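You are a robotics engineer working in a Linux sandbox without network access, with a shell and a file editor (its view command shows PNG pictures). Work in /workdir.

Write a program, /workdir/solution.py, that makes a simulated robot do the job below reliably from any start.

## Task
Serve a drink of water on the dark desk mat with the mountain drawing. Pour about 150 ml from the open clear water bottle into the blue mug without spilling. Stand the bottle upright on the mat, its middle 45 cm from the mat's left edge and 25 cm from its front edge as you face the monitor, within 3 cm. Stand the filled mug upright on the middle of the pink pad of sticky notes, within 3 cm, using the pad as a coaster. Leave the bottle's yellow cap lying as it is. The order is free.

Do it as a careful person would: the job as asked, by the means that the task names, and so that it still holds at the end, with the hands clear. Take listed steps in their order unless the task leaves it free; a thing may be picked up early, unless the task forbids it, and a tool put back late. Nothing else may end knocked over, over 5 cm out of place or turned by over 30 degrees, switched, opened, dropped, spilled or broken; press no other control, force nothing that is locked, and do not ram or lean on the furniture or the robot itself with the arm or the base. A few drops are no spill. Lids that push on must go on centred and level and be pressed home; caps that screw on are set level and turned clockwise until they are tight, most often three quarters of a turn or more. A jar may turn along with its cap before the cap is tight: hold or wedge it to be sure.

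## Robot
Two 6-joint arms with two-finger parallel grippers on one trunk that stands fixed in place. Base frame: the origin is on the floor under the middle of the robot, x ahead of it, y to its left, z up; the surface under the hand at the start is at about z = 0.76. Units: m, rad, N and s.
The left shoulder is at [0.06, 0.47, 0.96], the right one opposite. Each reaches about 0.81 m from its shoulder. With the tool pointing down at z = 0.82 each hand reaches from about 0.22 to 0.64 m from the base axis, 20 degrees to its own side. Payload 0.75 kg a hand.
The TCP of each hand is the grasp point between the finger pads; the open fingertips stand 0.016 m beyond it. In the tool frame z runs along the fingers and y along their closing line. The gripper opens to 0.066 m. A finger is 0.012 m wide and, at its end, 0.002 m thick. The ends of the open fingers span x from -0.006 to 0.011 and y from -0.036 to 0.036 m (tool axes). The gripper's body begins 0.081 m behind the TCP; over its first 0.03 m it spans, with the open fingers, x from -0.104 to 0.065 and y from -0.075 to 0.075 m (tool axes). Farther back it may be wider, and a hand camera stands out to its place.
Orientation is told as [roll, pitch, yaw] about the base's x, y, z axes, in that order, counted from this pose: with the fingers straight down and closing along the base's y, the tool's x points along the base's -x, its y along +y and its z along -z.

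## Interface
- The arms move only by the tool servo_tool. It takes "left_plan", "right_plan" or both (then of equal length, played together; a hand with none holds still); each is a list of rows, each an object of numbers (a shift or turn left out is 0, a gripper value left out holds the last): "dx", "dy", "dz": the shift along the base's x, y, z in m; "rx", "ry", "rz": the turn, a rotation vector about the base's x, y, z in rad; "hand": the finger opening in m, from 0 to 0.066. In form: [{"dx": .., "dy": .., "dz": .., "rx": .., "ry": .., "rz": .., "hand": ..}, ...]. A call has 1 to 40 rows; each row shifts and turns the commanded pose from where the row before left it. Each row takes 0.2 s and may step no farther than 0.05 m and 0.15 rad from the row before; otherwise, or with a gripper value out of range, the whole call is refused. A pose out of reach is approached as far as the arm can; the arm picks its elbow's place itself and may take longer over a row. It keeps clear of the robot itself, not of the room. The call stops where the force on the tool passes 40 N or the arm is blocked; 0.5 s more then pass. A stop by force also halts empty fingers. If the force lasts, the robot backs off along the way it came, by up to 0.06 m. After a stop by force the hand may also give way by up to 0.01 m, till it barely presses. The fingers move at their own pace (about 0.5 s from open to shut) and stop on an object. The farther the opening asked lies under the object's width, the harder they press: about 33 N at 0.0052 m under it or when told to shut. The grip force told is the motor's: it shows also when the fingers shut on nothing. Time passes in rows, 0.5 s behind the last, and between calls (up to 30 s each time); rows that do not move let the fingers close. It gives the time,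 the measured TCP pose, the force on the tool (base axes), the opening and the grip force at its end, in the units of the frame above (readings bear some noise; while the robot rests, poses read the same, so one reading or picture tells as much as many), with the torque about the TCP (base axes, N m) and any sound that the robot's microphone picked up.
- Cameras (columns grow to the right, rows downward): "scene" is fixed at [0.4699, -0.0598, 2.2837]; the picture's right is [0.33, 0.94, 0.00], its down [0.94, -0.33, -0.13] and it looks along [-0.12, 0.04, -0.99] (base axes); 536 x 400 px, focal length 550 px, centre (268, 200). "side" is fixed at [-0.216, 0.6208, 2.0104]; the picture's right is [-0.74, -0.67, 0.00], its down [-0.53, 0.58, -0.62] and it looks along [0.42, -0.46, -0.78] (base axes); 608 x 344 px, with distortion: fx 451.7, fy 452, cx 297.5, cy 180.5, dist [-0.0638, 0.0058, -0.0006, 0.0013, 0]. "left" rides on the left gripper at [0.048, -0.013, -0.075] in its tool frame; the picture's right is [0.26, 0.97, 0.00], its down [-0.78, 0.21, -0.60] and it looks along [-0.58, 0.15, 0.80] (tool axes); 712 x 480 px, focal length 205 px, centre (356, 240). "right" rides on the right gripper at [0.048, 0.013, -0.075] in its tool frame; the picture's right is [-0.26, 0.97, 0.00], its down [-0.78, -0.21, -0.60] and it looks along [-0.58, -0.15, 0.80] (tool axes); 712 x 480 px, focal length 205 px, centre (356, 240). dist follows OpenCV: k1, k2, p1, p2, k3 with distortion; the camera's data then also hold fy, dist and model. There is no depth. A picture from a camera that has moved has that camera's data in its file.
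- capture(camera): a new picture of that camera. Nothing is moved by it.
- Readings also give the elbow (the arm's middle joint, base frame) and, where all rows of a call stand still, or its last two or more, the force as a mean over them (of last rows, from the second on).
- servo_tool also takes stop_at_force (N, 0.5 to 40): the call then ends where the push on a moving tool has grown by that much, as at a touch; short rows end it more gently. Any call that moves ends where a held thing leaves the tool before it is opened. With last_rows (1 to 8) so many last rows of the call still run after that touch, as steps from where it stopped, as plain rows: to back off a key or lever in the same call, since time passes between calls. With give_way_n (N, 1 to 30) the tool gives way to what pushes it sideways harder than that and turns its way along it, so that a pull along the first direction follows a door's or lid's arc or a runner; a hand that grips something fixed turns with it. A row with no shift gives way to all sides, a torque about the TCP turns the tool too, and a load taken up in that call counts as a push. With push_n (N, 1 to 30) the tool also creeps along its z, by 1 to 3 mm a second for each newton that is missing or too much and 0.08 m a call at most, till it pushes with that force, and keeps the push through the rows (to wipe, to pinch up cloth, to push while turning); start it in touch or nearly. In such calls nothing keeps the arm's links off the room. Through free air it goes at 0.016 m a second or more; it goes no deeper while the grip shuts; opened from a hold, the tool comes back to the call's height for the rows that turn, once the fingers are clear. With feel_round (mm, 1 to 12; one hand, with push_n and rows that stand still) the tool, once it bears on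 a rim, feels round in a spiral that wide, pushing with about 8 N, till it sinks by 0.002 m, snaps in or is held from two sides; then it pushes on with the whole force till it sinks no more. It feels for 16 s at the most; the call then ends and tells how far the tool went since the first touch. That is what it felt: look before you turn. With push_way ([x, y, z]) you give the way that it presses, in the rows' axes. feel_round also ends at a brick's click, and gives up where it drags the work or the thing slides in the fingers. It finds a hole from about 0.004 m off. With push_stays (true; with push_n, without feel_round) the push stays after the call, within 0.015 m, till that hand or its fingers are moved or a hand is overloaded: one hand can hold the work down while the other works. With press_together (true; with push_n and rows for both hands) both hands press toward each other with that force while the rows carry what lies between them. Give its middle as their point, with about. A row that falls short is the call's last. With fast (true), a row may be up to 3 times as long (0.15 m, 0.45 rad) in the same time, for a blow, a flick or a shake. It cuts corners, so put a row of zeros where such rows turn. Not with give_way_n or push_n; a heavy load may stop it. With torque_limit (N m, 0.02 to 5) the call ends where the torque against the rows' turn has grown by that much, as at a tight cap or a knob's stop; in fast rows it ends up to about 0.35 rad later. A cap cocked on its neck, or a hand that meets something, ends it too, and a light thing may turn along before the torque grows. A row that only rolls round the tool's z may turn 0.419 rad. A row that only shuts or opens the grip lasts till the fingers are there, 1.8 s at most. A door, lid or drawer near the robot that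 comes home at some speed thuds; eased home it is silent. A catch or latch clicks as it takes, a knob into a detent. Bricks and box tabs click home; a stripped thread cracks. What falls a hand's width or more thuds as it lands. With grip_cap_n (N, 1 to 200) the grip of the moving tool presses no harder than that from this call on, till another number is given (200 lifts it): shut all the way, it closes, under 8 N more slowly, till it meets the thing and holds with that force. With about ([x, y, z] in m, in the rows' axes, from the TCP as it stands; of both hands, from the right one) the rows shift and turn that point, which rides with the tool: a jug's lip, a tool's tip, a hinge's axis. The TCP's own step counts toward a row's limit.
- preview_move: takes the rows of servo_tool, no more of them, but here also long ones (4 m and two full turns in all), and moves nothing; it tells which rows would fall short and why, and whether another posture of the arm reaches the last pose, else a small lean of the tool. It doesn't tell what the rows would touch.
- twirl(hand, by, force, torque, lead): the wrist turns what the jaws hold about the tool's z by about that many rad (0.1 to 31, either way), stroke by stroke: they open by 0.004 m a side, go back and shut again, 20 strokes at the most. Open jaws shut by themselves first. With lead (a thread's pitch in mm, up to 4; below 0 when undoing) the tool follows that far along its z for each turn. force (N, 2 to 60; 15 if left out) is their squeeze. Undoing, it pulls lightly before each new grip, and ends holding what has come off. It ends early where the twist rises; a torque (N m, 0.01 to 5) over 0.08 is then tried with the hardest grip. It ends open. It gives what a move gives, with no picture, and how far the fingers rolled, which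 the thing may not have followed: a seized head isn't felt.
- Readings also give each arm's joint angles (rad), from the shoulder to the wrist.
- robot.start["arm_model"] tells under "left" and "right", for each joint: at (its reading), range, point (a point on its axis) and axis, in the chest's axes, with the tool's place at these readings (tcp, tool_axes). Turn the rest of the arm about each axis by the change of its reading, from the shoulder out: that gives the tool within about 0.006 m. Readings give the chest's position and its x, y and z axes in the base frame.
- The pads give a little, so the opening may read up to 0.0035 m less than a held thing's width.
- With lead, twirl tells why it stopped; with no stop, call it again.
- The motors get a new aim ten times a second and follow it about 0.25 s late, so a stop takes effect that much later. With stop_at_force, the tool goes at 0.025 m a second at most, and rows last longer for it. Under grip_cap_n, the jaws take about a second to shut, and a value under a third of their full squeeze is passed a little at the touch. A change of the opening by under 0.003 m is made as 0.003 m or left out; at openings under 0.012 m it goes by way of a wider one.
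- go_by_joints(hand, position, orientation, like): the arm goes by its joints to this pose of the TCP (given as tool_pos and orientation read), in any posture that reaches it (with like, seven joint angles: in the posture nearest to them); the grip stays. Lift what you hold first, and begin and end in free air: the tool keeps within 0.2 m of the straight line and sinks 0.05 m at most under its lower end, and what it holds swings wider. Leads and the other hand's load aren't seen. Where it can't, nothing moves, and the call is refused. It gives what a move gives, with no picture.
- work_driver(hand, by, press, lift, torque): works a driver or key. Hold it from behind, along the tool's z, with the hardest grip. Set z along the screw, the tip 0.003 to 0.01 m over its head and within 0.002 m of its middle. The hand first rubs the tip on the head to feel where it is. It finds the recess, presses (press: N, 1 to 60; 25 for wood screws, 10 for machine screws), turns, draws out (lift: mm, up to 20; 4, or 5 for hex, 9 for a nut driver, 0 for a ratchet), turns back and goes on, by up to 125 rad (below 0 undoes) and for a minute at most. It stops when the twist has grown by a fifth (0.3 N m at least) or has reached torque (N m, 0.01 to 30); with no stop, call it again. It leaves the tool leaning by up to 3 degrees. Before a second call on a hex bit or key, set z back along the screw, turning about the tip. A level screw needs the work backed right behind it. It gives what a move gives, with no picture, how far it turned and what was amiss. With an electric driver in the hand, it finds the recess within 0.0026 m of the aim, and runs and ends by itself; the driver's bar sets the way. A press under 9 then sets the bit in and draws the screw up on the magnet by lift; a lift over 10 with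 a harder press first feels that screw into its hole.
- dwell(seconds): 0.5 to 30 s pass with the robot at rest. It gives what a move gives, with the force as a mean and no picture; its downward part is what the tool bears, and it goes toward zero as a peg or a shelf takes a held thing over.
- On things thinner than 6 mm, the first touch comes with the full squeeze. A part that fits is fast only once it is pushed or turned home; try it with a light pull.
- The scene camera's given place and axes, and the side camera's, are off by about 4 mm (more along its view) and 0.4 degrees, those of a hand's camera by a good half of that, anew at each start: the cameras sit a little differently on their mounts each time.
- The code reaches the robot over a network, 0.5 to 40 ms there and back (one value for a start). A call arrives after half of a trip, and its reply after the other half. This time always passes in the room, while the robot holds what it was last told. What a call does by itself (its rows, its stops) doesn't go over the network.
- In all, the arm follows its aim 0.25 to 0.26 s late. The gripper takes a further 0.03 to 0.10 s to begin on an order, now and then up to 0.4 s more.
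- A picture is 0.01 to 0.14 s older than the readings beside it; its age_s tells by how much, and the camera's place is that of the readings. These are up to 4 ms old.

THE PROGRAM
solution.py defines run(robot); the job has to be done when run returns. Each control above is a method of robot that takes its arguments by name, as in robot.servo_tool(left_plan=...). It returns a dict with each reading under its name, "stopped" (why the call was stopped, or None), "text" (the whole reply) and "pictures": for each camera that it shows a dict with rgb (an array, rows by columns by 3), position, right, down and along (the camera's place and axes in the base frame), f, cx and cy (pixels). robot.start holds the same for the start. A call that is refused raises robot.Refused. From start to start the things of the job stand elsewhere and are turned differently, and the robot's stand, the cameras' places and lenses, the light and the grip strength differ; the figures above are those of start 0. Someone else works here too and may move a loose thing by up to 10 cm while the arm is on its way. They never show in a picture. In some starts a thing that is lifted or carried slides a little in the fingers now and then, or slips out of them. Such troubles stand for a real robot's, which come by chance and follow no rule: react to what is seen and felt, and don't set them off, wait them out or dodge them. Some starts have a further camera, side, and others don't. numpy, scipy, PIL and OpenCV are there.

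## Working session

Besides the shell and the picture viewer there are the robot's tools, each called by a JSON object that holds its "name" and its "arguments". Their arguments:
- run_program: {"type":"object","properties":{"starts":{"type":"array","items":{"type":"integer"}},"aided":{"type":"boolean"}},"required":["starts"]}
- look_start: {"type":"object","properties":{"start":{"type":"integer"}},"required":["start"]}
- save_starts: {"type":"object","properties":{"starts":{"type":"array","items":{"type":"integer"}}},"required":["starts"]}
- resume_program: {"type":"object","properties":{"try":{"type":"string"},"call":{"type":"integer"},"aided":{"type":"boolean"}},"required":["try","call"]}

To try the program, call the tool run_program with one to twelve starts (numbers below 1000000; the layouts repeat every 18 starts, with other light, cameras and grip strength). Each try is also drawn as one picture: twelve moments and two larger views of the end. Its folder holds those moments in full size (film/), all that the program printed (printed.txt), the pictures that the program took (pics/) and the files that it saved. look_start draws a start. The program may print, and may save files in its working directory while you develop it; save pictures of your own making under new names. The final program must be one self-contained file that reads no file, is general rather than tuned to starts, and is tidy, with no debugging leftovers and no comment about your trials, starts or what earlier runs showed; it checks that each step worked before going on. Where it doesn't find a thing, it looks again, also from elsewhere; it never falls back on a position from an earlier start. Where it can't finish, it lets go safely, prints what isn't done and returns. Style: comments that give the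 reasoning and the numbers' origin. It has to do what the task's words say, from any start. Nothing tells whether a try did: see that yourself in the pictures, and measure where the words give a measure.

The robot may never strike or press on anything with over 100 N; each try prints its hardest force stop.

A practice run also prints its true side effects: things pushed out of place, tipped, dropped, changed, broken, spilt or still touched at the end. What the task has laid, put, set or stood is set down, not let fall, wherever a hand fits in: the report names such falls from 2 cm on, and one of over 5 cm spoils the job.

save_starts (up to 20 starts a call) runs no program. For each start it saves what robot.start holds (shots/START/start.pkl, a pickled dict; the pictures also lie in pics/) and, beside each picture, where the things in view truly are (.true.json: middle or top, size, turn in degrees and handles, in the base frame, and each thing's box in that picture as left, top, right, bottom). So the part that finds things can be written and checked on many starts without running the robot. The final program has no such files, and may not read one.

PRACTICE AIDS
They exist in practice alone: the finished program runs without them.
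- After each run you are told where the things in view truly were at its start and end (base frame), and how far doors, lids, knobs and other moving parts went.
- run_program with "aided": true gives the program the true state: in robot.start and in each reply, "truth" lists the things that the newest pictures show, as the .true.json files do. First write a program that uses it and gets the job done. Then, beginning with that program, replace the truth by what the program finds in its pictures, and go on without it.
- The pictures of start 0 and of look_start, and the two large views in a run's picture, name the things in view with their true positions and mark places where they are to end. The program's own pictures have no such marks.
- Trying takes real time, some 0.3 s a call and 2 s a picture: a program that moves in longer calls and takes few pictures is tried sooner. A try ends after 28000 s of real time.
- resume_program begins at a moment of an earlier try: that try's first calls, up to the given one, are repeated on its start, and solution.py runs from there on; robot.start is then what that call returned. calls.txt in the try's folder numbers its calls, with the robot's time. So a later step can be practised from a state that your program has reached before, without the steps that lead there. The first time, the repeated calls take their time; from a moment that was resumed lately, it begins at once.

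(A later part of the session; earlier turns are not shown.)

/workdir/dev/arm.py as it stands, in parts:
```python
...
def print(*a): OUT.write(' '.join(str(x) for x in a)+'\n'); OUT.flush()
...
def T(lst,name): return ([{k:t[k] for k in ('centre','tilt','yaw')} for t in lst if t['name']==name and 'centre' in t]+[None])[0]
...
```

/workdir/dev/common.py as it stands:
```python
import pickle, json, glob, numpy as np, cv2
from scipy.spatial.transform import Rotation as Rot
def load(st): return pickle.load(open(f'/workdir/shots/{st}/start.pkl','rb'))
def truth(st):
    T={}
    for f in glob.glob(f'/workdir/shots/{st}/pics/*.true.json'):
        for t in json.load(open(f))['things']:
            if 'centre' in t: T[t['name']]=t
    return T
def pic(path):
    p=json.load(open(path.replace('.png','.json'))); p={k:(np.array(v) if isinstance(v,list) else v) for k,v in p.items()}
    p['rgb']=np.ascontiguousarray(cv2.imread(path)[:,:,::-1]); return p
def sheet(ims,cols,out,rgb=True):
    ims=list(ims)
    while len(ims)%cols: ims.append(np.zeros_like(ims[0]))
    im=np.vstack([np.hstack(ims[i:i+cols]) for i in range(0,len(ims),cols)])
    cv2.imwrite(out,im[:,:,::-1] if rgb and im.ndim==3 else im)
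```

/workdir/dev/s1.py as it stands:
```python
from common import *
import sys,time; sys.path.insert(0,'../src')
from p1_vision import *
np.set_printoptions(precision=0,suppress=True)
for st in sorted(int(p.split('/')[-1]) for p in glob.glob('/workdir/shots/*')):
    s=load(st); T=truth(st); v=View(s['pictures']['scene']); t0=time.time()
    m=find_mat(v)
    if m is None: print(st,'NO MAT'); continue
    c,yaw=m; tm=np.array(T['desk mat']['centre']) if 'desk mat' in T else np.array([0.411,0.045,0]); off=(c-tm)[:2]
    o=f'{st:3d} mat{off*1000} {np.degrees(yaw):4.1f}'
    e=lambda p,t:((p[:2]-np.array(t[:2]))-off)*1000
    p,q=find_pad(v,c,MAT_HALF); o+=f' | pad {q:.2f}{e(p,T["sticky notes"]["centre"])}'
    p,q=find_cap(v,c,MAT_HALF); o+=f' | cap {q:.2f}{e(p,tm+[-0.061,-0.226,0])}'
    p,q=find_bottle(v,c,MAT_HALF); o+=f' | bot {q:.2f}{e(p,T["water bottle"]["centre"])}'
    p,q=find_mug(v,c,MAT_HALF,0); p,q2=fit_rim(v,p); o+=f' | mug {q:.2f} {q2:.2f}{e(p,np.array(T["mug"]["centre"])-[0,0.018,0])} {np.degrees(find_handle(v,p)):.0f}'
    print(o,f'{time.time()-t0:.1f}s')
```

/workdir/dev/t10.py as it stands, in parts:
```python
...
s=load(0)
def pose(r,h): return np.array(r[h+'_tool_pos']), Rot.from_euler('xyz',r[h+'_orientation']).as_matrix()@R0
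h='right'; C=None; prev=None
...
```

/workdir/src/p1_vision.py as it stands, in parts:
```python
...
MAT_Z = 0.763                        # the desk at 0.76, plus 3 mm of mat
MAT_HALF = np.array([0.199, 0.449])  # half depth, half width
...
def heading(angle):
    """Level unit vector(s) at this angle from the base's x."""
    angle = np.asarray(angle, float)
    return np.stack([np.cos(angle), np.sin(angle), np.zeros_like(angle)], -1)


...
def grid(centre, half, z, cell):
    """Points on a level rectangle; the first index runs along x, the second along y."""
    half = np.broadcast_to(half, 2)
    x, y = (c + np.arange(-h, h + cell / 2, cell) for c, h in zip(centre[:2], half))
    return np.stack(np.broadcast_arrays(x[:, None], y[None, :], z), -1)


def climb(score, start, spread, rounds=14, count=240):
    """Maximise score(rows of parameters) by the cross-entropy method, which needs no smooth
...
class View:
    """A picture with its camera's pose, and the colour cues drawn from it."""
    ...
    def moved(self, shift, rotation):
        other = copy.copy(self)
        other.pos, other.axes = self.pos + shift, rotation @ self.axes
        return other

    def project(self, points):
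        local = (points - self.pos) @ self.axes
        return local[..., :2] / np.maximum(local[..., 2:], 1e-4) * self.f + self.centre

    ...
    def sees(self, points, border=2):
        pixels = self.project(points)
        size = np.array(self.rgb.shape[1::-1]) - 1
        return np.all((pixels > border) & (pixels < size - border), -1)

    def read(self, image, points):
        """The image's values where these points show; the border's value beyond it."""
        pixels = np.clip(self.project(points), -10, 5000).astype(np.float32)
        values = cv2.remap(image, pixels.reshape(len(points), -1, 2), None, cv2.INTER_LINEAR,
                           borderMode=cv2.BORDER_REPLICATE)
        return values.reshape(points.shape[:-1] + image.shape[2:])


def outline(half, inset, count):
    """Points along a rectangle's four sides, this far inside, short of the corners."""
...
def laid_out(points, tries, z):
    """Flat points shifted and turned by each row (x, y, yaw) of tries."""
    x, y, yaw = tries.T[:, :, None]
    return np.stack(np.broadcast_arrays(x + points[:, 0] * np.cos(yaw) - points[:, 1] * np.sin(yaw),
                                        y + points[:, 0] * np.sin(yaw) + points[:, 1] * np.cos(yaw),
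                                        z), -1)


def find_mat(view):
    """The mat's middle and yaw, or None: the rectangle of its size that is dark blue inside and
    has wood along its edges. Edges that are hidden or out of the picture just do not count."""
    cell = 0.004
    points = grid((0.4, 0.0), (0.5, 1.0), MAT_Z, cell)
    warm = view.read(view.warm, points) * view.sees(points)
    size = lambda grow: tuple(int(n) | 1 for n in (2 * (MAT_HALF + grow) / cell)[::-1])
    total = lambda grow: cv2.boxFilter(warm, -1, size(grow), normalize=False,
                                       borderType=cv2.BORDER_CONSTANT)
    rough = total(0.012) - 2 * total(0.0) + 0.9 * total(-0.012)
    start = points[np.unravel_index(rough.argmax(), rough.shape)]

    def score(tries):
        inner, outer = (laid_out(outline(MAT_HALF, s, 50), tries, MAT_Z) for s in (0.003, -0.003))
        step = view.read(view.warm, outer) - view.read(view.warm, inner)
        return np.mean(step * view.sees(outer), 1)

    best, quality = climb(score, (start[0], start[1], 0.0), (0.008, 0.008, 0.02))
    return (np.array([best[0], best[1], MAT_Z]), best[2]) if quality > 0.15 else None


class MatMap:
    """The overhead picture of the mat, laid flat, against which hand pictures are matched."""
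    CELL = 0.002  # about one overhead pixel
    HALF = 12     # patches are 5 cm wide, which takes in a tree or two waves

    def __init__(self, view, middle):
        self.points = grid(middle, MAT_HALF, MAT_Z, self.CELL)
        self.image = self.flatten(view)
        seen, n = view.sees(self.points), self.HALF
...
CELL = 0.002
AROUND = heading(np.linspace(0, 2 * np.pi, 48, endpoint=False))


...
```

View /workdir/v/a.png

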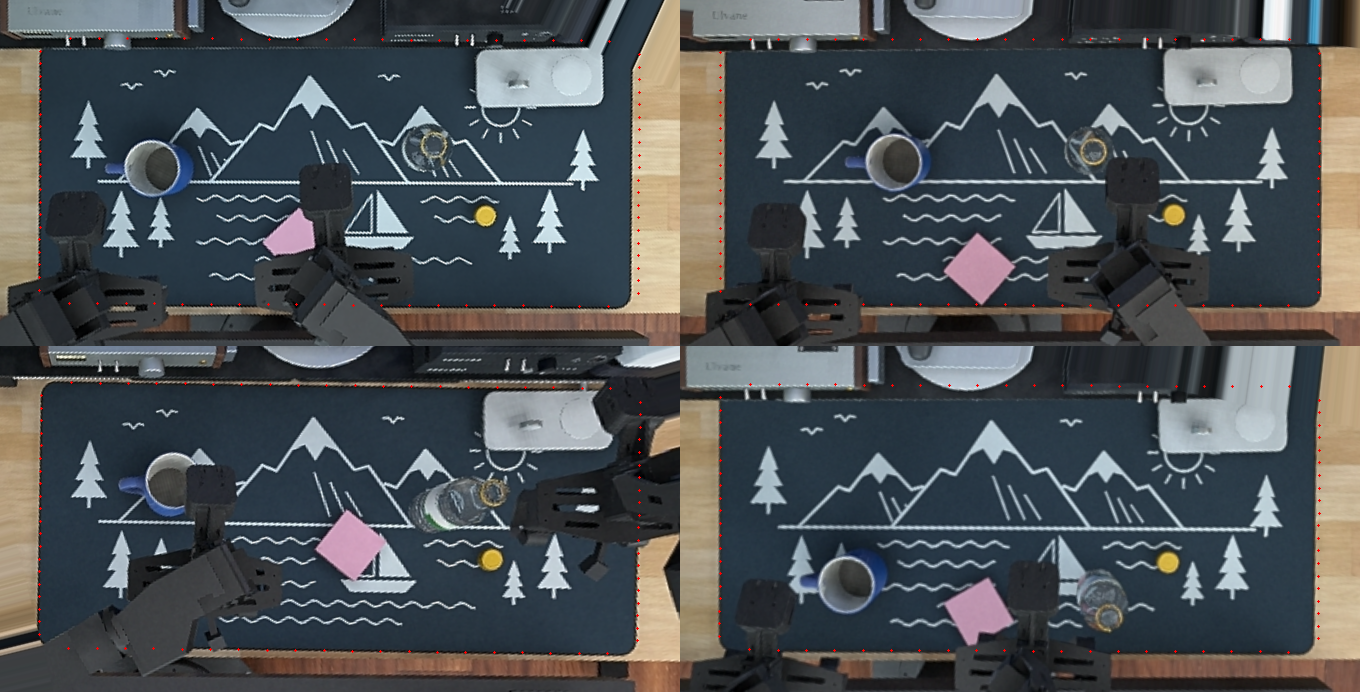

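```bash
cd /workdir && python - <<'E'
s=open('src/p1_vision.py').read()
a=s.index('def find_mat(view):'); b=s.index('class MatMap')
s=s[:a]+'''def find_mat(view):
    """Find the rectangle of the mat's size that is dark blue inside and has wood along its
    edges; edges that are hidden just do not count. The mat's known size also tells the camera's
    true height. Returns the mat's middle and yaw and the error of that height, or None."""
    cell = 0.004
    points = grid((0.4, 0.0), (0.5, 1.0), MAT_Z, cell)
    warm = view.read(view.warm, points) * view.sees(points)
    size = lambda grow: tuple(int(n) | 1 for n in (2 * (MAT_HALF + grow) / cell)[::-1])
    total = lambda grow: cv2.boxFilter(warm, -1, size(grow), normalize=False,
                                       borderType=cv2.BORDER_CONSTANT)
    rough = total(0.012) - 2 * total(0.0) + 0.9 * total(-0.012)
    start = points[np.unravel_index(rough.argmax(), rough.shape)]

    def score(tries):
        z = MAT_Z - tries[:, 3:]  # a higher camera sees what a lower mat would show
        inner, outer = (laid_out(outline(MAT_HALF, s, 60), tries[:, :3], z) for s in (0.002, -0.002))
        step = view.read(view.red, outer) - view.read(view.red, inner)
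        woody = view.read(view.warm, outer) > view.read(view.warm, inner) + 0.3
        return np.mean(step * woody * view.sees(outer), 1) - 0.005 * (tries[:, 3] / 0.02) ** 2

    best, quality = climb(score, (*start[:2], 0, 0), (0.008, 0.008, 0.015, 0.015), 20, 400)
    return (np.array([best[0], best[1], MAT_Z]), best[2], best[3]) if quality > 0.15 else None


'''+s[b:]
s=s.replace("AROUND = heading(np.linspace(0, 2 * np.pi, 48, endpoint=False))\n","")
open('src/p1_vision.py','w').write(s)
E
cd dev && sed -i 's/c,yaw=m;/c,yaw,dz=m; v=v.moved(dz*UP,np.eye(3));/; s/{np.degrees(yaw):4.1f}/{np.degrees(yaw):4.1f} {dz*1000:3.0f}/' s1.py && python s1.py
cat > f1.py <<'E'
from common import *
ims={h:[] for h in ('left','right')}
for st in range(18):
    s=load(st)
    for h in ims: ims[h].append(s['pictures'][h]['rgb'])
    print(s['pictures']['left']['f'],s['pictures']['right']['f'],s['pictures']['right']['rgb'].shape,s['right_gripper_width'],end='; ')
g=lambda im:(255*(im/255.)**0.55).astype(np.uint8)
sheet([cv2.resize(g(ims['right'][k])[150:420,180:560],None,fx=2,fy=2,interpolation=cv2.INTER_CUBIC) for k in (0,1,2,4)],2,'/workdir/v/a.png')
E
python f1.py
```

```text
  0 mat[ -4. -11.] -0.3  -8 | pad 0.68[2. 1.] | cap 0.95[2. 1.] | bot 0.17[3. 1.] | mug 0.89 0.65[-0.  1.] 75 0.6s
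  1 mat[-5. -2.] -0.4  -2 | pad 0.82[ 2. -1.] | cap 0.97[0. 1.] | bot 0.33[ 2. -1.] | mug 0.95 0.75[ 1. -1.] 90 0.6s
  2 mat[-13.  -8.] -0.3  -2 | pad 0.77[1. 0.] | cap 0.96[0. 1.] | bot 0.24[2. 2.] | mug 0.77 0.72[1. 1.] 90 0.5s
  3 mat[4. 2.] -0.3  12 | pad 0.56[1. 0.] | cap 0.96[0. 1.] | bot 0.23[ 0. -1.] | mug 0.99 0.62[-1. -1.] 90 0.6s
  4 mat[ 5. -5.] -0.1  -2 | pad 0.95[2. 3.] | cap 0.88[ 2. -1.] | bot 0.23[1. 1.] | mug 0.68 0.61[-1.  2.] 87 0.6s
  5 mat[-7. -0.] -0.1   5 | pad 0.75[ 4. -0.] | cap 0.94[2. 1.] | bot 0.35[1. 0.] | mug 0.89 0.77[-1.  1.] 90 0.5s
  6 mat[14.  2.] -0.6  -5 | pad 0.92[1. 0.] | cap 0.94[2. 7.] | bot 0.24[-2.  0.] | mug 0.59 0.46[-2. -0.] 15 0.6s
  7 mat[8. 1.] -0.4 -10 | pad 0.76[-2.  1.] | cap 0.98[0. 1.] | bot 0.22[-1.  1.] | mug 0.85 0.62[-0. -1.] 87 0.6s
  8 mat[-8. -7.] -0.9   0 | pad 0.84[0. 3.] | cap 0.97[-2.  3.] | bot 0.30[0. 3.] | mug 0.61 0.47[ 2. -0.] 87 0.6s
  9 mat[-5. -4.]  0.1  -8 | pad 0.72[4. 1.] | cap 0.91[2. 1.] | bot 0.25[2. 0.] | mug 0.87 0.70[-1.  0.] 90 0.6s
 10 mat[11. 12.] -0.3  -3 | pad 0.93[-0. -1.] | cap 0.90[-4.  5.] | bot 0.19[-3. -3.] | mug 0.94 0.57[-2. -3.] 282 0.6s
 11 mat[ 1. -7.] -0.4  -6 | pad 0.80[ 2. -1.] | cap 0.95[0. 1.] | bot 0.29[0. 2.] | mug 0.74 0.64[-1.  0.] 69 0.6s
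 12 mat[ 3. -7.] -0.0  -6 | pad 0.90[ 1. -0.] | cap 0.93[2. 3.] | bot 0.30[1. 3.] | mug 0.97 0.58[-3.  1.] 90 0.6s
 13 mat[11.  4.] -0.3   6 | pad 0.80[-0.  2.] | cap 0.95[0. 1.] | bot 0.30[-3.  0.] | mug 0.91 0.72[-3.  0.] 90 0.6s
 14 mat[-1. -0.] -0.6   8 | pad 0.76[1. 2.] | cap 0.91[0. 1.] | bot 0.19[1. 0.] | mug 0.75 0.57[1. 1.] 90 0.6s
 15 mat[ 8. 10.] -0.3  -7 | pad 0.89[0. 1.] | cap 0.22[124.  17.] | bot 0.34[0. 1.] | mug 0.90 0.71[-0. -1.] 90 0.6s
 16 mat[-12.  -5.] -0.6  12 | pad 0.82[1. 1.] | cap 0.98[0. 3.] | bot 0.40[3. 1.] | mug 0.86 0.63[2. 1.] 90 0.6s
 17 mat[2. 4.] -0.6   4 | pad 0.54[-5.  2.] | cap 0.97[-2.  1.] | bot 0.30[0. 0.] | mug 0.86 0.63[1. 0.] 87 0.6s
204.6 204.6 (480, 712, 3) 0.066; 204.6 204.6 (480, 712, 3) 0.066; 204.6 204.6 (480, 712, 3) 0.066; 204.6 204.6 (480, 712, 3) 0.066; 204.6 204.6 (480, 712, 3) 0.0661; 204.6 204.6 (480, 712, 3) 0.066; 204.6 204.6 (480, 712, 3) 0.0659; 204.6 204.6 (480, 712, 3) 0.0659; 204.6 204.6 (480, 712, 3) 0.0659; 204.6 204.6 (480, 712, 3) 0.066; 204.6 204.6 (480, 712, 3) 0.066; 204.6 204.6 (480, 712, 3) 0.066; 204.6 204.6 (480, 712, 3) 0.0661; 204.6 204.6 (480, 712, 3) 0.0661; 204.6 204.6 (480, 712, 3) 0.066; 204.6 204.6 (480, 712, 3) 0.0659; 204.6 204.6 (480, 712, 3) 0.066; 204.6 204.6 (480, 712, 3) 0.0659; 
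```

View /workdir/v/a.png

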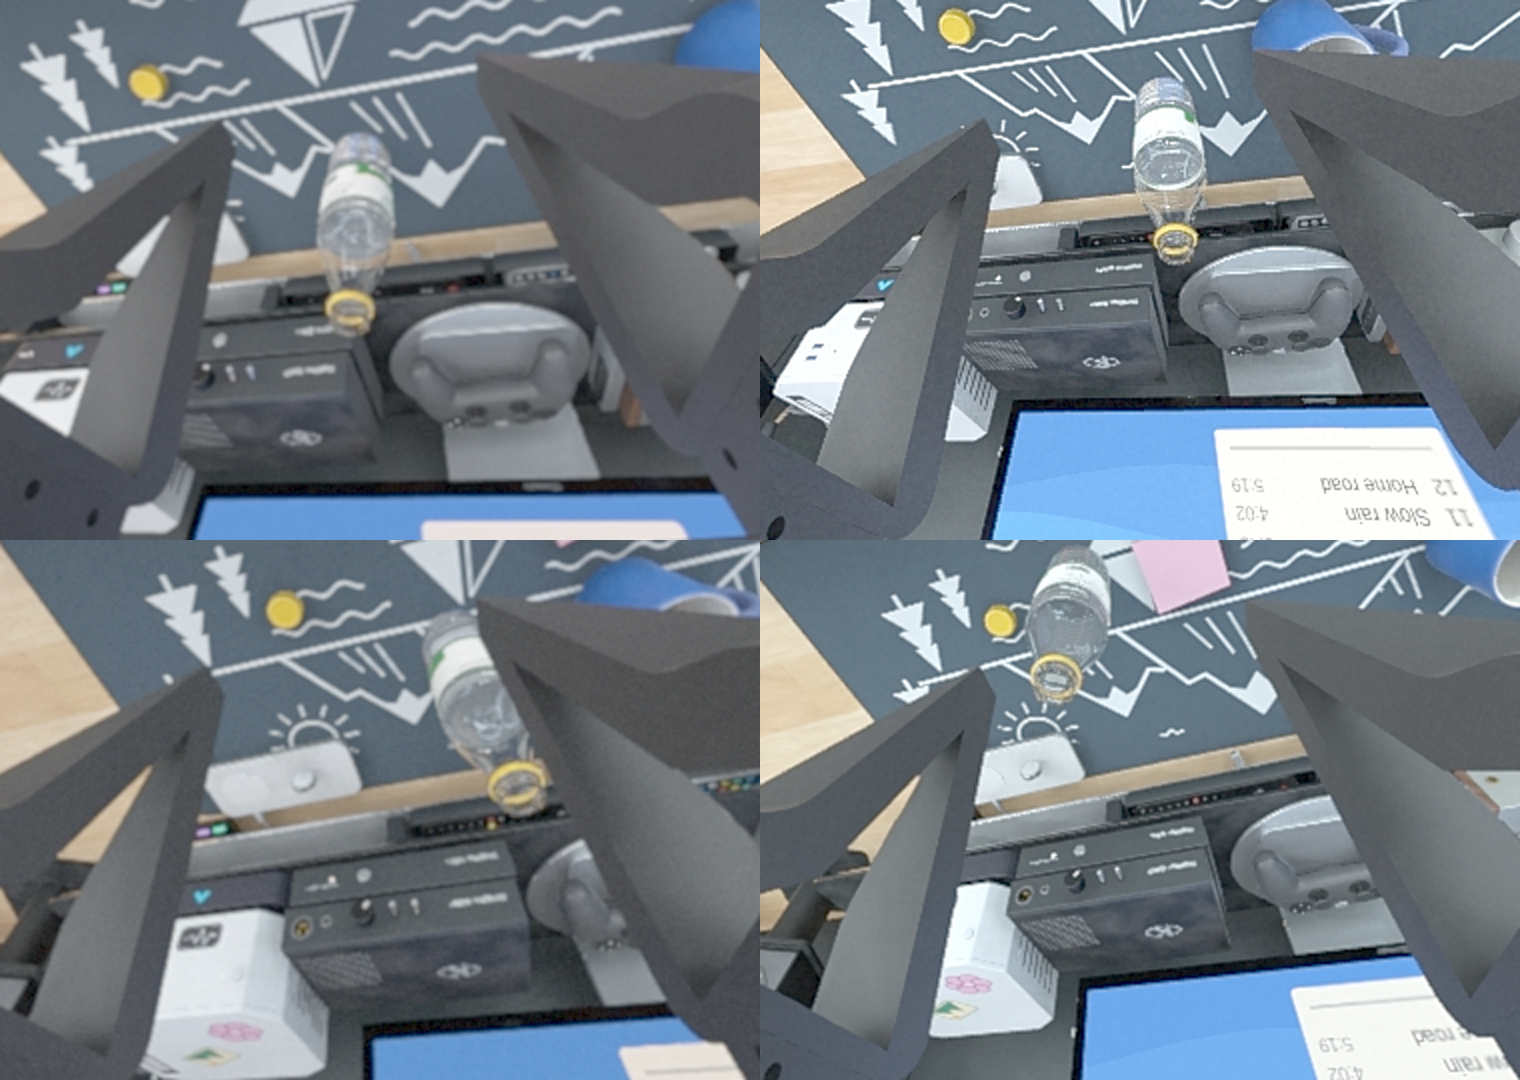

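```bash
cd /workdir/dev && cat > f2.py <<'E'
from common import *
import sys,time; sys.path.insert(0,'../src')
from p1_vision import *
np.set_printoptions(precision=4,suppress=True,linewidth=200)
R0=np.diag([-1.,1,-1])
def toolview(s,h,pic=None):
    v=View(pic or s['pictures'][h]); p=np.array(s[h+'_tool_pos']); R=Rot.from_euler('xyz',s[h+'_orientation']).as_matrix()@R0
    return v.moved(R.T@(v.pos-p)-v.pos,R.T)
V=[toolview(load(st),h) for st in range(18) for h in ('right','left')]
print(V[0].pos,V[1].pos,V[2].pos)
v=V[0]
def ray(px): 
    f=(np.array(px)-v.centre)/v.f; return v.axes@np.r_[f,1]
def plane(a,b,m):
    n=np.cross(ray(a),ray(b)); return n*[1,m,1], n@v.pos
lines=[]
for (a,b),(c,d),zs in ((((298,223.5),(267.5,375)),((418.5,194),(512.5,370)),(0.012,-0.035)),(((290.5,211),(222.5,250)),((420,177.5),(530,180)),(0.013,-0.012))):
    n1,d1=plane(a,b,-1); n2,d2=plane(c,d,1)
    lines.append([np.linalg.solve([n1,n2,[0,0,1]],[d1,d2,z]) for z in zs])
lines=np.array(lines); print(lines)
N=np.array([[0,-1,0],[0.8,0.6,0]])
def pts(lines):
    u=np.linspace(0,1,30)[:,None]
    P=np.vstack([l[0]+(l[1]-l[0])*u for l in lines]); n=np.repeat(N,30,0)
    return np.vstack([P,P*[1,-1,1]]),np.vstack([n,n*[1,-1,1]])
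for v in V: v.lg=np.log(cv2.GaussianBlur(v.rgb,(0,0),0.7)+10)
def score(v,P,n,sh):
    Q=P[None]-sh[:,None]
    d=np.linalg.norm(v.read(v.lg,Q+n*0.0005)-v.read(v.lg,Q-n*0.0005),axis=-1)
    return np.sqrt(d).mean(1)
for it in range(4):
    P,n=pts(lines)
    fits=[climb(lambda t:score(v,P,n,t),np.zeros(3),[0.002]*3) for v in V]
    S=np.array([f[0] for f in fits]); m=np.median(S,0)*[1,0,1]
    print(it,S.mean(0)*1000,S.std(0)*1000,np.mean([f[1] for f in fits]))
    def tot(T):
        o=[]
        for t in T:
            l=lines.copy(); l[...,:2]+=t.reshape(2,2,2); P,n=pts(l); o.append(np.mean([score(v,P,n,s[None]) for v,s in zip(V,S)]))
        return np.array(o)
    t,q=climb(tot,np.zeros(8),[0.0006]*8,8,100); lines[...,:2]+=t.reshape(2,2,2); lines-=S.mean(0)*[1,0,1]
print(lines); print(np.c_[S*1000,[f[1] for f in fits]].round(2).reshape(18,8))
ims=[]; P,n=pts(lines)
for v,s in list(zip(V,S+0))[:12]:
    s,q=climb(lambda t:score(v,P,n,t),np.zeros(3),[0.002]*3)
    im=(255*(v.rgb/255.)**0.55).astype(np.uint8); im=cv2.resize(im,None,fx=1.3,fy=1.3,interpolation=cv2.INTER_CUBIC)
    for p in (v.project(P-s)[::3]+.5)*1.3: cv2.circle(im,(int(p[0]),int(p[1])),1,(255,0,0),-1)
    ims.append(im[200:500,230:700])
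sheet(ims,3,'/workdir/v/a.png')
E
python f2.py
```

```text
[ 0.0478  0.0129 -0.0736] [ 0.0476 -0.0128 -0.0746] [ 0.048   0.0132 -0.0732]
[[[-0.0036  0.0327  0.012 ]
  [-0.0212  0.038  -0.035 ]]

 [[-0.0112  0.1064  0.013 ]
  [-0.0273  0.1939 -0.012 ]]]
0 [-3.3384  0.1348 -3.2251] [2.0062 1.9607 4.2908] 0.6139569779237112
1 [-0.6108  0.1029 -1.5244] [2.1552 2.1803 4.5274] 0.6415735549396939
2 [ 0.1051 -0.384  -1.2723] [1.8697 1.61   3.9022] 0.6425163530641131
3 [ 0.0306 -0.3306 -0.366 ] [2.495  1.5314 5.4539] 0.6457182765007019
[[[-0.0009  0.0335  0.0184]
  [-0.017   0.0376 -0.0286]]

 [[-0.0081  0.1066  0.0194]
  [-0.0225  0.193  -0.0056]]]
[[ 2.14  0.62 -4.91  0.61  2.28 -0.15 -2.41  0.6 ]
 [ 0.46 -2.57 -1.54  0.59  0.44  0.95 -2.64  0.68]
 [-0.73  2.26 -4.86  0.64  1.51 -1.64 -1.92  0.69]
 [-1.34 -1.24 -1.59  0.56 -0.83 -1.95 -0.35  0.57]
 [ 2.21 -0.57 -3.38  0.69 -9.61 -4.27 27.54  0.78]
 [-2.75 -0.99  3.49  0.67  2.56  1.1   1.14  0.65]
 [-1.12 -0.28  0.93  0.64 -0.36 -1.06 -5.49  0.61]
 [ 2.57 -3.18 -3.26  0.72 -1.21  1.37  1.22  0.62]
 [-3.69  1.08 -4.86  0.69 -1.68 -1.39 -2.99  0.62]
 [-3.92 -1.13  1.45  0.77  0.07 -1.84 -1.23  0.61]
 [ 2.81  0.7  -5.24  0.61 -0.44 -0.81 -2.99  0.57]
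 [ 2.87  0.69 -1.25  0.73  0.15  1.9   0.1   0.58]
 [ 2.05 -0.3  -0.53  0.66  1.3   0.57 -1.2   0.68]
 [ 0.    0.43 -2.27  0.59  2.74  0.06  0.13  0.6 ]
 [-1.03 -0.57 -1.11  0.62 -1.34  0.68 -1.49  0.6 ]
 [-2.43 -1.27 -1.52  0.66  2.96 -0.23  5.08  0.63]
 [ 1.46 -2.55  4.64  0.71  0.27  3.24  5.44  0.73]
 [ 0.2   0.57 -3.66  0.66  2.55 -0.17 -1.66  0.63]]
```

View /workdir/v/a.png

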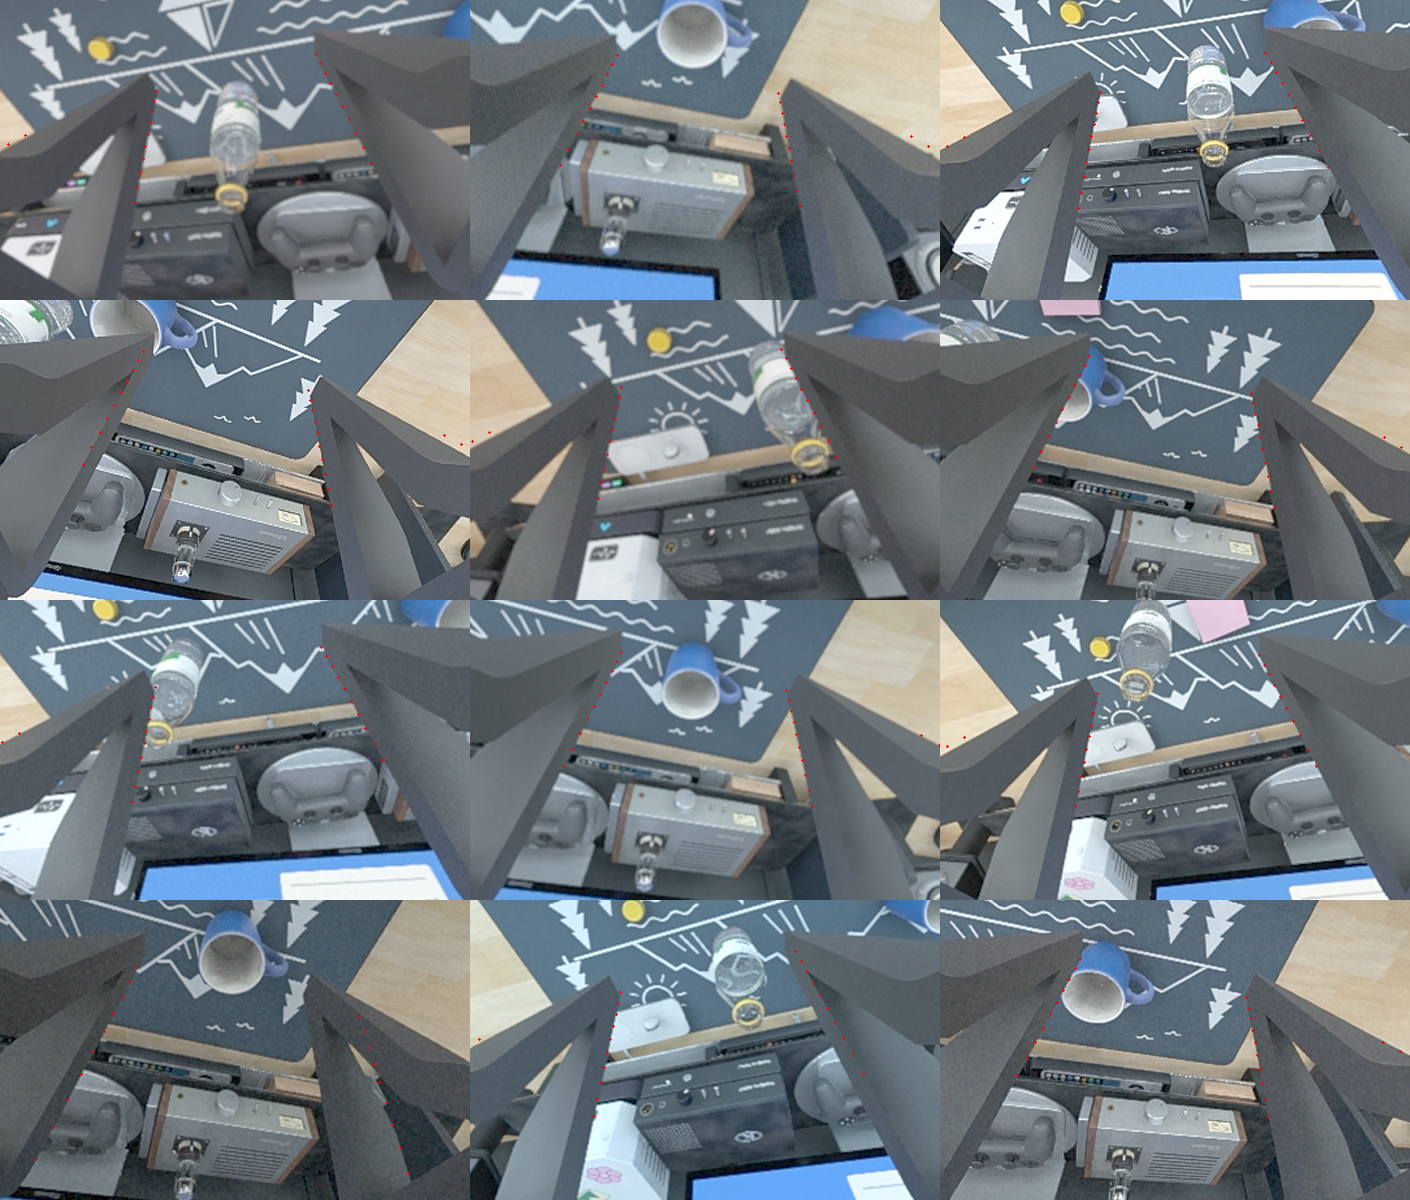

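```bash
cd /workdir/dev && python - <<'E'
s=open('f2.py').read()
s=s.replace("lines=np.array(lines); print(lines)","lines[1]=[np.linalg.solve([n2,[0,1,0],[0,0,1]],[d2,0.035+0.52*(0.016-z),z]) for z in (0.013,-0.017)]\nlines=np.array(lines); print(lines)")
s=s.replace("return np.sqrt(d).mean(1)","return np.sqrt(d).mean(1)-0.004*np.sum((sh/0.002)**2,1)")
s=s.replace("lines-=S.mean(0)*[1,0,1]","lines-=np.median(S,0)*[1,0,1]")
open('f2.py','w').write(s)
E
python f2.py
```

```text
[ 0.0478  0.0129 -0.0736] [ 0.0476 -0.0128 -0.0746] [ 0.048   0.0132 -0.0732]
[[[-0.0036  0.0327  0.012 ]
  [-0.0212  0.038  -0.035 ]]

 [[ 0.009   0.0366  0.013 ]
  [ 0.0156  0.0522 -0.017 ]]]
0 [-0.8305  0.0053  3.6573] [1.629  1.286  2.2785] 0.7535361527830815
1 [ 0.2828 -0.0846  0.3275] [1.7374 1.2737 2.171 ] 0.8254566636563225
2 [ 0.1493 -0.0886  0.0893] [1.7454 1.2746 2.1781] 0.8250359191834272
3 [ 0.0848 -0.0197  0.28  ] [1.6818 1.2864 2.1804] 0.8247455350255725
[[[-0.0027  0.0331  0.0075]
  [-0.02    0.0378 -0.0395]]

 [[ 0.0105  0.0377  0.0085]
  [ 0.0161  0.052  -0.0215]]]
[[ 1.21  0.27 -3.26  0.64  1.88  0.42  0.73  0.75]
 [-0.57 -2.8  -1.09  0.79  0.46  1.41  3.82  0.8 ]
 [-0.54  1.81  1.27  0.83  1.09 -1.36 -0.34  0.87]
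 [-1.95 -1.74  1.66  0.69 -1.28 -1.39  2.11  0.83]
 [ 1.56 -0.93 -0.26  0.87  2.99  2.02 -3.25  0.75]
 [-0.52  1.35  1.19  0.86  1.3   1.32 -0.84  0.87]
 [-1.81 -0.63  2.29  0.87 -0.82 -0.59 -2.72  0.8 ]
 [ 2.57 -3.39  0.9   0.91 -1.94  1.65  2.74  0.86]
 [-3.26  0.56  2.03  0.86 -1.3  -0.98  2.37  0.85]
 [-4.   -1.48  4.17  0.86 -0.46 -1.47 -0.    0.91]
 [ 1.75  0.32 -2.71  0.7  -0.87 -0.46 -0.65  0.84]
 [ 1.66  0.46 -2.4   1.03 -0.81  2.17 -0.    0.83]
 [ 0.87 -0.59 -0.16  0.82  0.77  0.99  2.21  0.84]
 [-0.76  0.09 -1.42  0.77  1.92  0.42  1.89  0.82]
 [-1.77 -1.01  1.67  0.82 -1.65  1.08  1.52  0.82]
 [ 0.1   0.78 -1.37  0.77  1.34  0.03  3.71  0.82]
 [ 2.49 -0.21 -4.68  0.81  2.29  0.89 -0.36  0.84]
 [-0.08  0.14  1.93  0.85  1.19  0.17 -2.62  0.83]]
```

View /workdir/v/a.png

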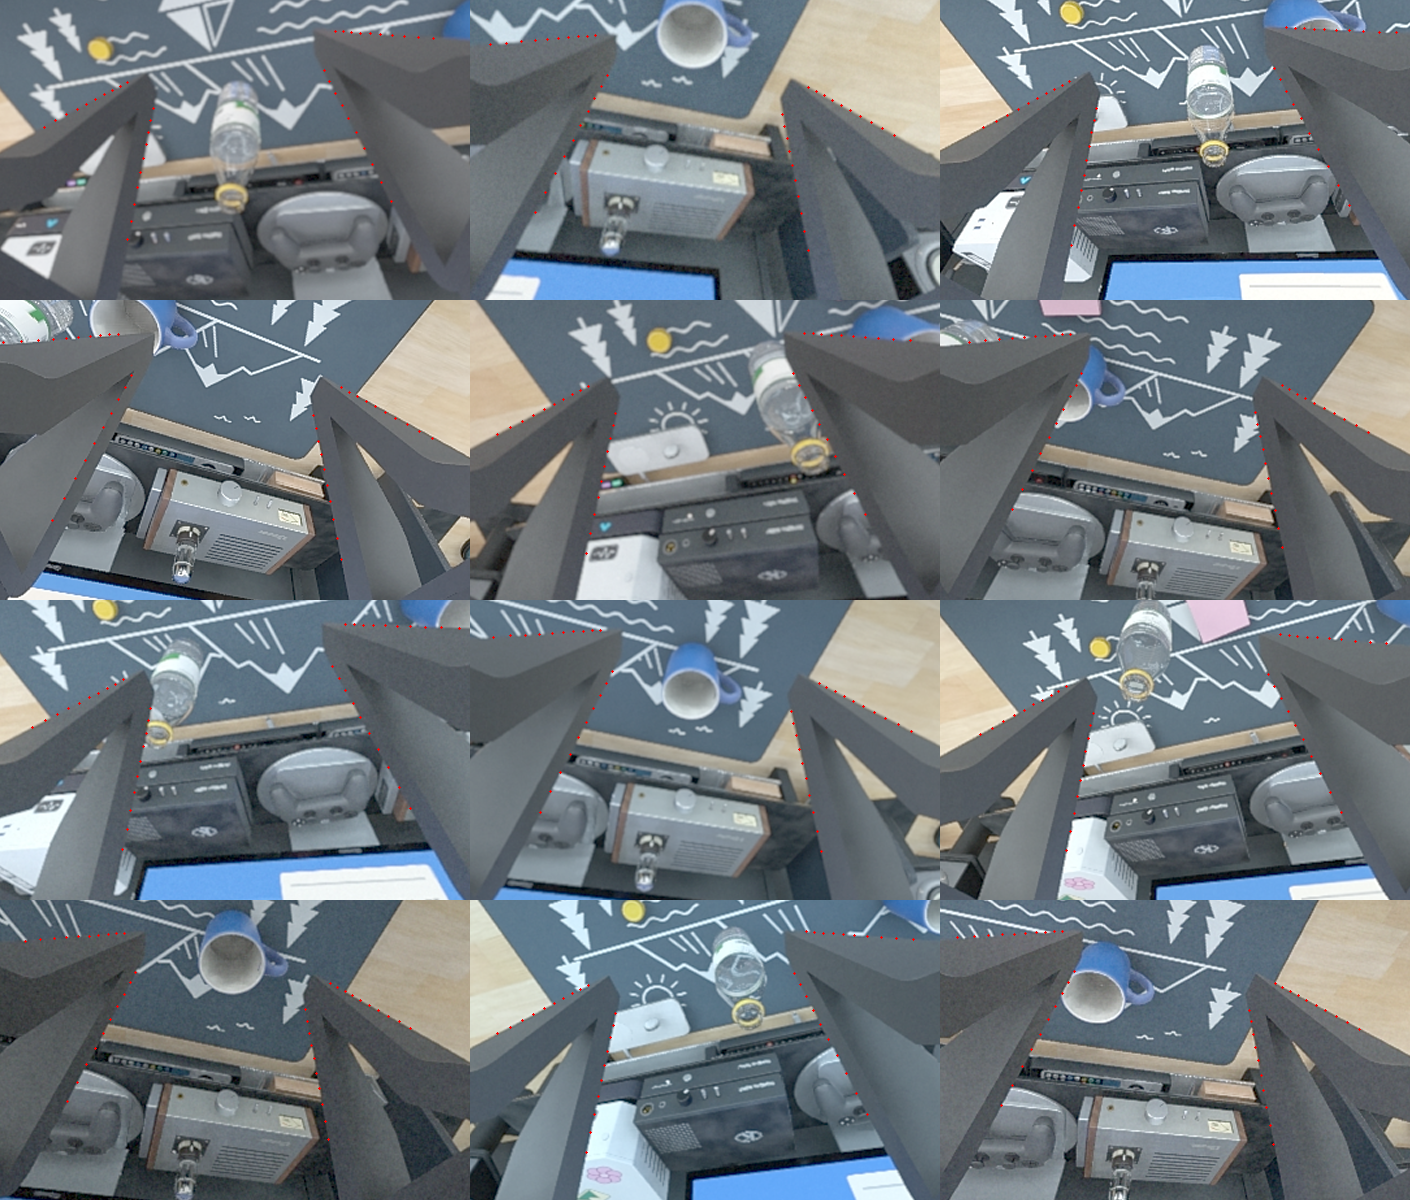

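```bash
cd /workdir/dev && cat > b1.py <<'E'
from common import *
import sys,time; sys.path.insert(0,'../src')
from p1_vision import *
np.set_printoptions(precision=4,suppress=True,linewidth=200)
R0=np.diag([-1.,1,-1])
ims=[]
for run in ('004_start5','005_start0'):
  L=pickle.load(open(f'../runs/{run}/log.pkl','rb'))
  for e in L:
    if e['cam']=='right':
        h='right'; s=e['r']; v=View(e['pic']); p=np.array(s[h+'_tool_pos']); R=Rot.from_euler('xyz',s[h+'_orientation']).as_matrix()@R0
        print(run,e['tag'],R.T@(v.pos-p),(R.T@v.axes)[:,2])
        if e['tag'] in ('far','back0.09','back0.03','shut','H68','pour'): ims.append((255*(e['pic']['rgb'][40:440,150:550]/255.)**0.7).astype(np.uint8))
sheet(ims,4,'/workdir/v/a.png')
E
python b1.py
```

```text
004_start5 far [ 0.0491  0.0129 -0.0747] [-0.5768 -0.1525  0.8025]
004_start5 back0.09 [ 0.0488  0.013  -0.0748] [-0.5754 -0.154   0.8032]
004_start5 back0.06 [ 0.0487  0.013  -0.0747] [-0.5764 -0.1525  0.8028]
004_start5 back0.045 [ 0.0489  0.0131 -0.0749] [-0.5761 -0.1539  0.8028]
004_start5 back0.03 [ 0.0488  0.0132 -0.075 ] [-0.5753 -0.153   0.8035]
004_start5 back0.015 [ 0.0489  0.013  -0.0748] [-0.5759 -0.1537  0.8029]
004_start5 back0 [ 0.0491  0.0131 -0.0745] [-0.5755 -0.1532  0.8033]
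004_start5 shut [ 0.0493  0.0132 -0.0745] [-0.5771 -0.1541  0.802 ]
004_start5 lift [ 0.0489  0.0131 -0.0748] [-0.5761 -0.1541  0.8027]
004_start5 th0 [ 0.0492  0.013  -0.0749] [-0.5777 -0.1537  0.8016]
004_start5 th30 [ 0.0492  0.013  -0.0748] [-0.5758 -0.1547  0.8028]
004_start5 th50 [ 0.0483  0.0136 -0.0752] [-0.5768 -0.153   0.8024]
004_start5 th60 [ 0.0484  0.014  -0.075 ] [-0.5774 -0.1522  0.8021]
004_start5 th64 [ 0.048   0.0142 -0.0751] [-0.5757 -0.1528  0.8033]
004_start5 th66 [ 0.0482  0.0134 -0.0753] [-0.5769 -0.1509  0.8028]
004_start5 th68 [ 0.0481  0.0137 -0.0754] [-0.5764 -0.1528  0.8027]
004_start5 th70 [ 0.0474  0.0137 -0.0752] [-0.5757 -0.1538  0.8031]
004_start5 th72 [ 0.0482  0.0138 -0.0751] [-0.5771 -0.1525  0.8023]
004_start5 th74 [ 0.0479  0.0138 -0.0755] [-0.5768 -0.1529  0.8024]
004_start5 th76 [ 0.048   0.0139 -0.0754] [-0.5765 -0.1537  0.8025]
004_start5 th78 [ 0.0476  0.0142 -0.0754] [-0.5759 -0.152   0.8033]
004_start5 th80 [ 0.0477  0.0141 -0.0755] [-0.5767 -0.1518  0.8027]
004_start5 th82 [ 0.0476  0.014  -0.0755] [-0.577  -0.1512  0.8026]
004_start5 th84 [ 0.0478  0.014  -0.0751] [-0.5768 -0.1529  0.8025]
004_start5 th86 [ 0.0476  0.0133 -0.0754] [-0.5761 -0.1524  0.8031]
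004_start5 up [ 0.0492  0.0128 -0.0751] [-0.577  -0.1531  0.8023]
005_start0 park [ 0.0477  0.0116 -0.0742] [-0.5794 -0.1541  0.8004]
005_start0 far [ 0.0486  0.0129 -0.074 ] [-0.5776 -0.1529  0.8019]
005_start0 back0.09 [ 0.0489  0.0127 -0.0745] [-0.5772 -0.1517  0.8024]
005_start0 back0.05 [ 0.0487  0.0123 -0.0746] [-0.577  -0.1509  0.8027]
005_start0 back0.03 [ 0.0488  0.0129 -0.0742] [-0.5778 -0.1529  0.8017]
005_start0 back0.015 [ 0.0488  0.0122 -0.0746] [-0.5779 -0.1524  0.8017]
005_start0 back0 [ 0.0486  0.0127 -0.0745] [-0.5777 -0.1526  0.8019]
005_start0 shut [ 0.0487  0.0127 -0.0742] [-0.5782 -0.1532  0.8014]
005_start0 lift [ 0.0488  0.0128 -0.0744] [-0.5768 -0.1531  0.8024]
005_start0 H0 [ 0.0484  0.0126 -0.0745] [-0.5768 -0.1533  0.8024]
005_start0 H62 [ 0.0481  0.0136 -0.0745] [-0.5767 -0.153   0.8025]
005_start0 H68 [ 0.0479  0.0137 -0.0749] [-0.5774 -0.1524  0.8021]
005_start0 pour [ 0.0475  0.0137 -0.0748] [-0.5762 -0.1524  0.803 ]
005_start0 up [ 0.0482  0.0123 -0.0746] [-0.5762 -0.1515  0.8031]
005_start0 overgoal [ 0.0486  0.0122 -0.0743] [-0.577  -0.1524  0.8024]
005_start0 set [ 0.0488  0.0125 -0.0744] [-0.577  -0.1526  0.8024]
005_start0 open [ 0.0484  0.0127 -0.0745] [-0.576  -0.154   0.8028]
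005_start0 away [ 0.0487  0.0125 -0.0746] [-0.5766 -0.1522  0.8027]
```

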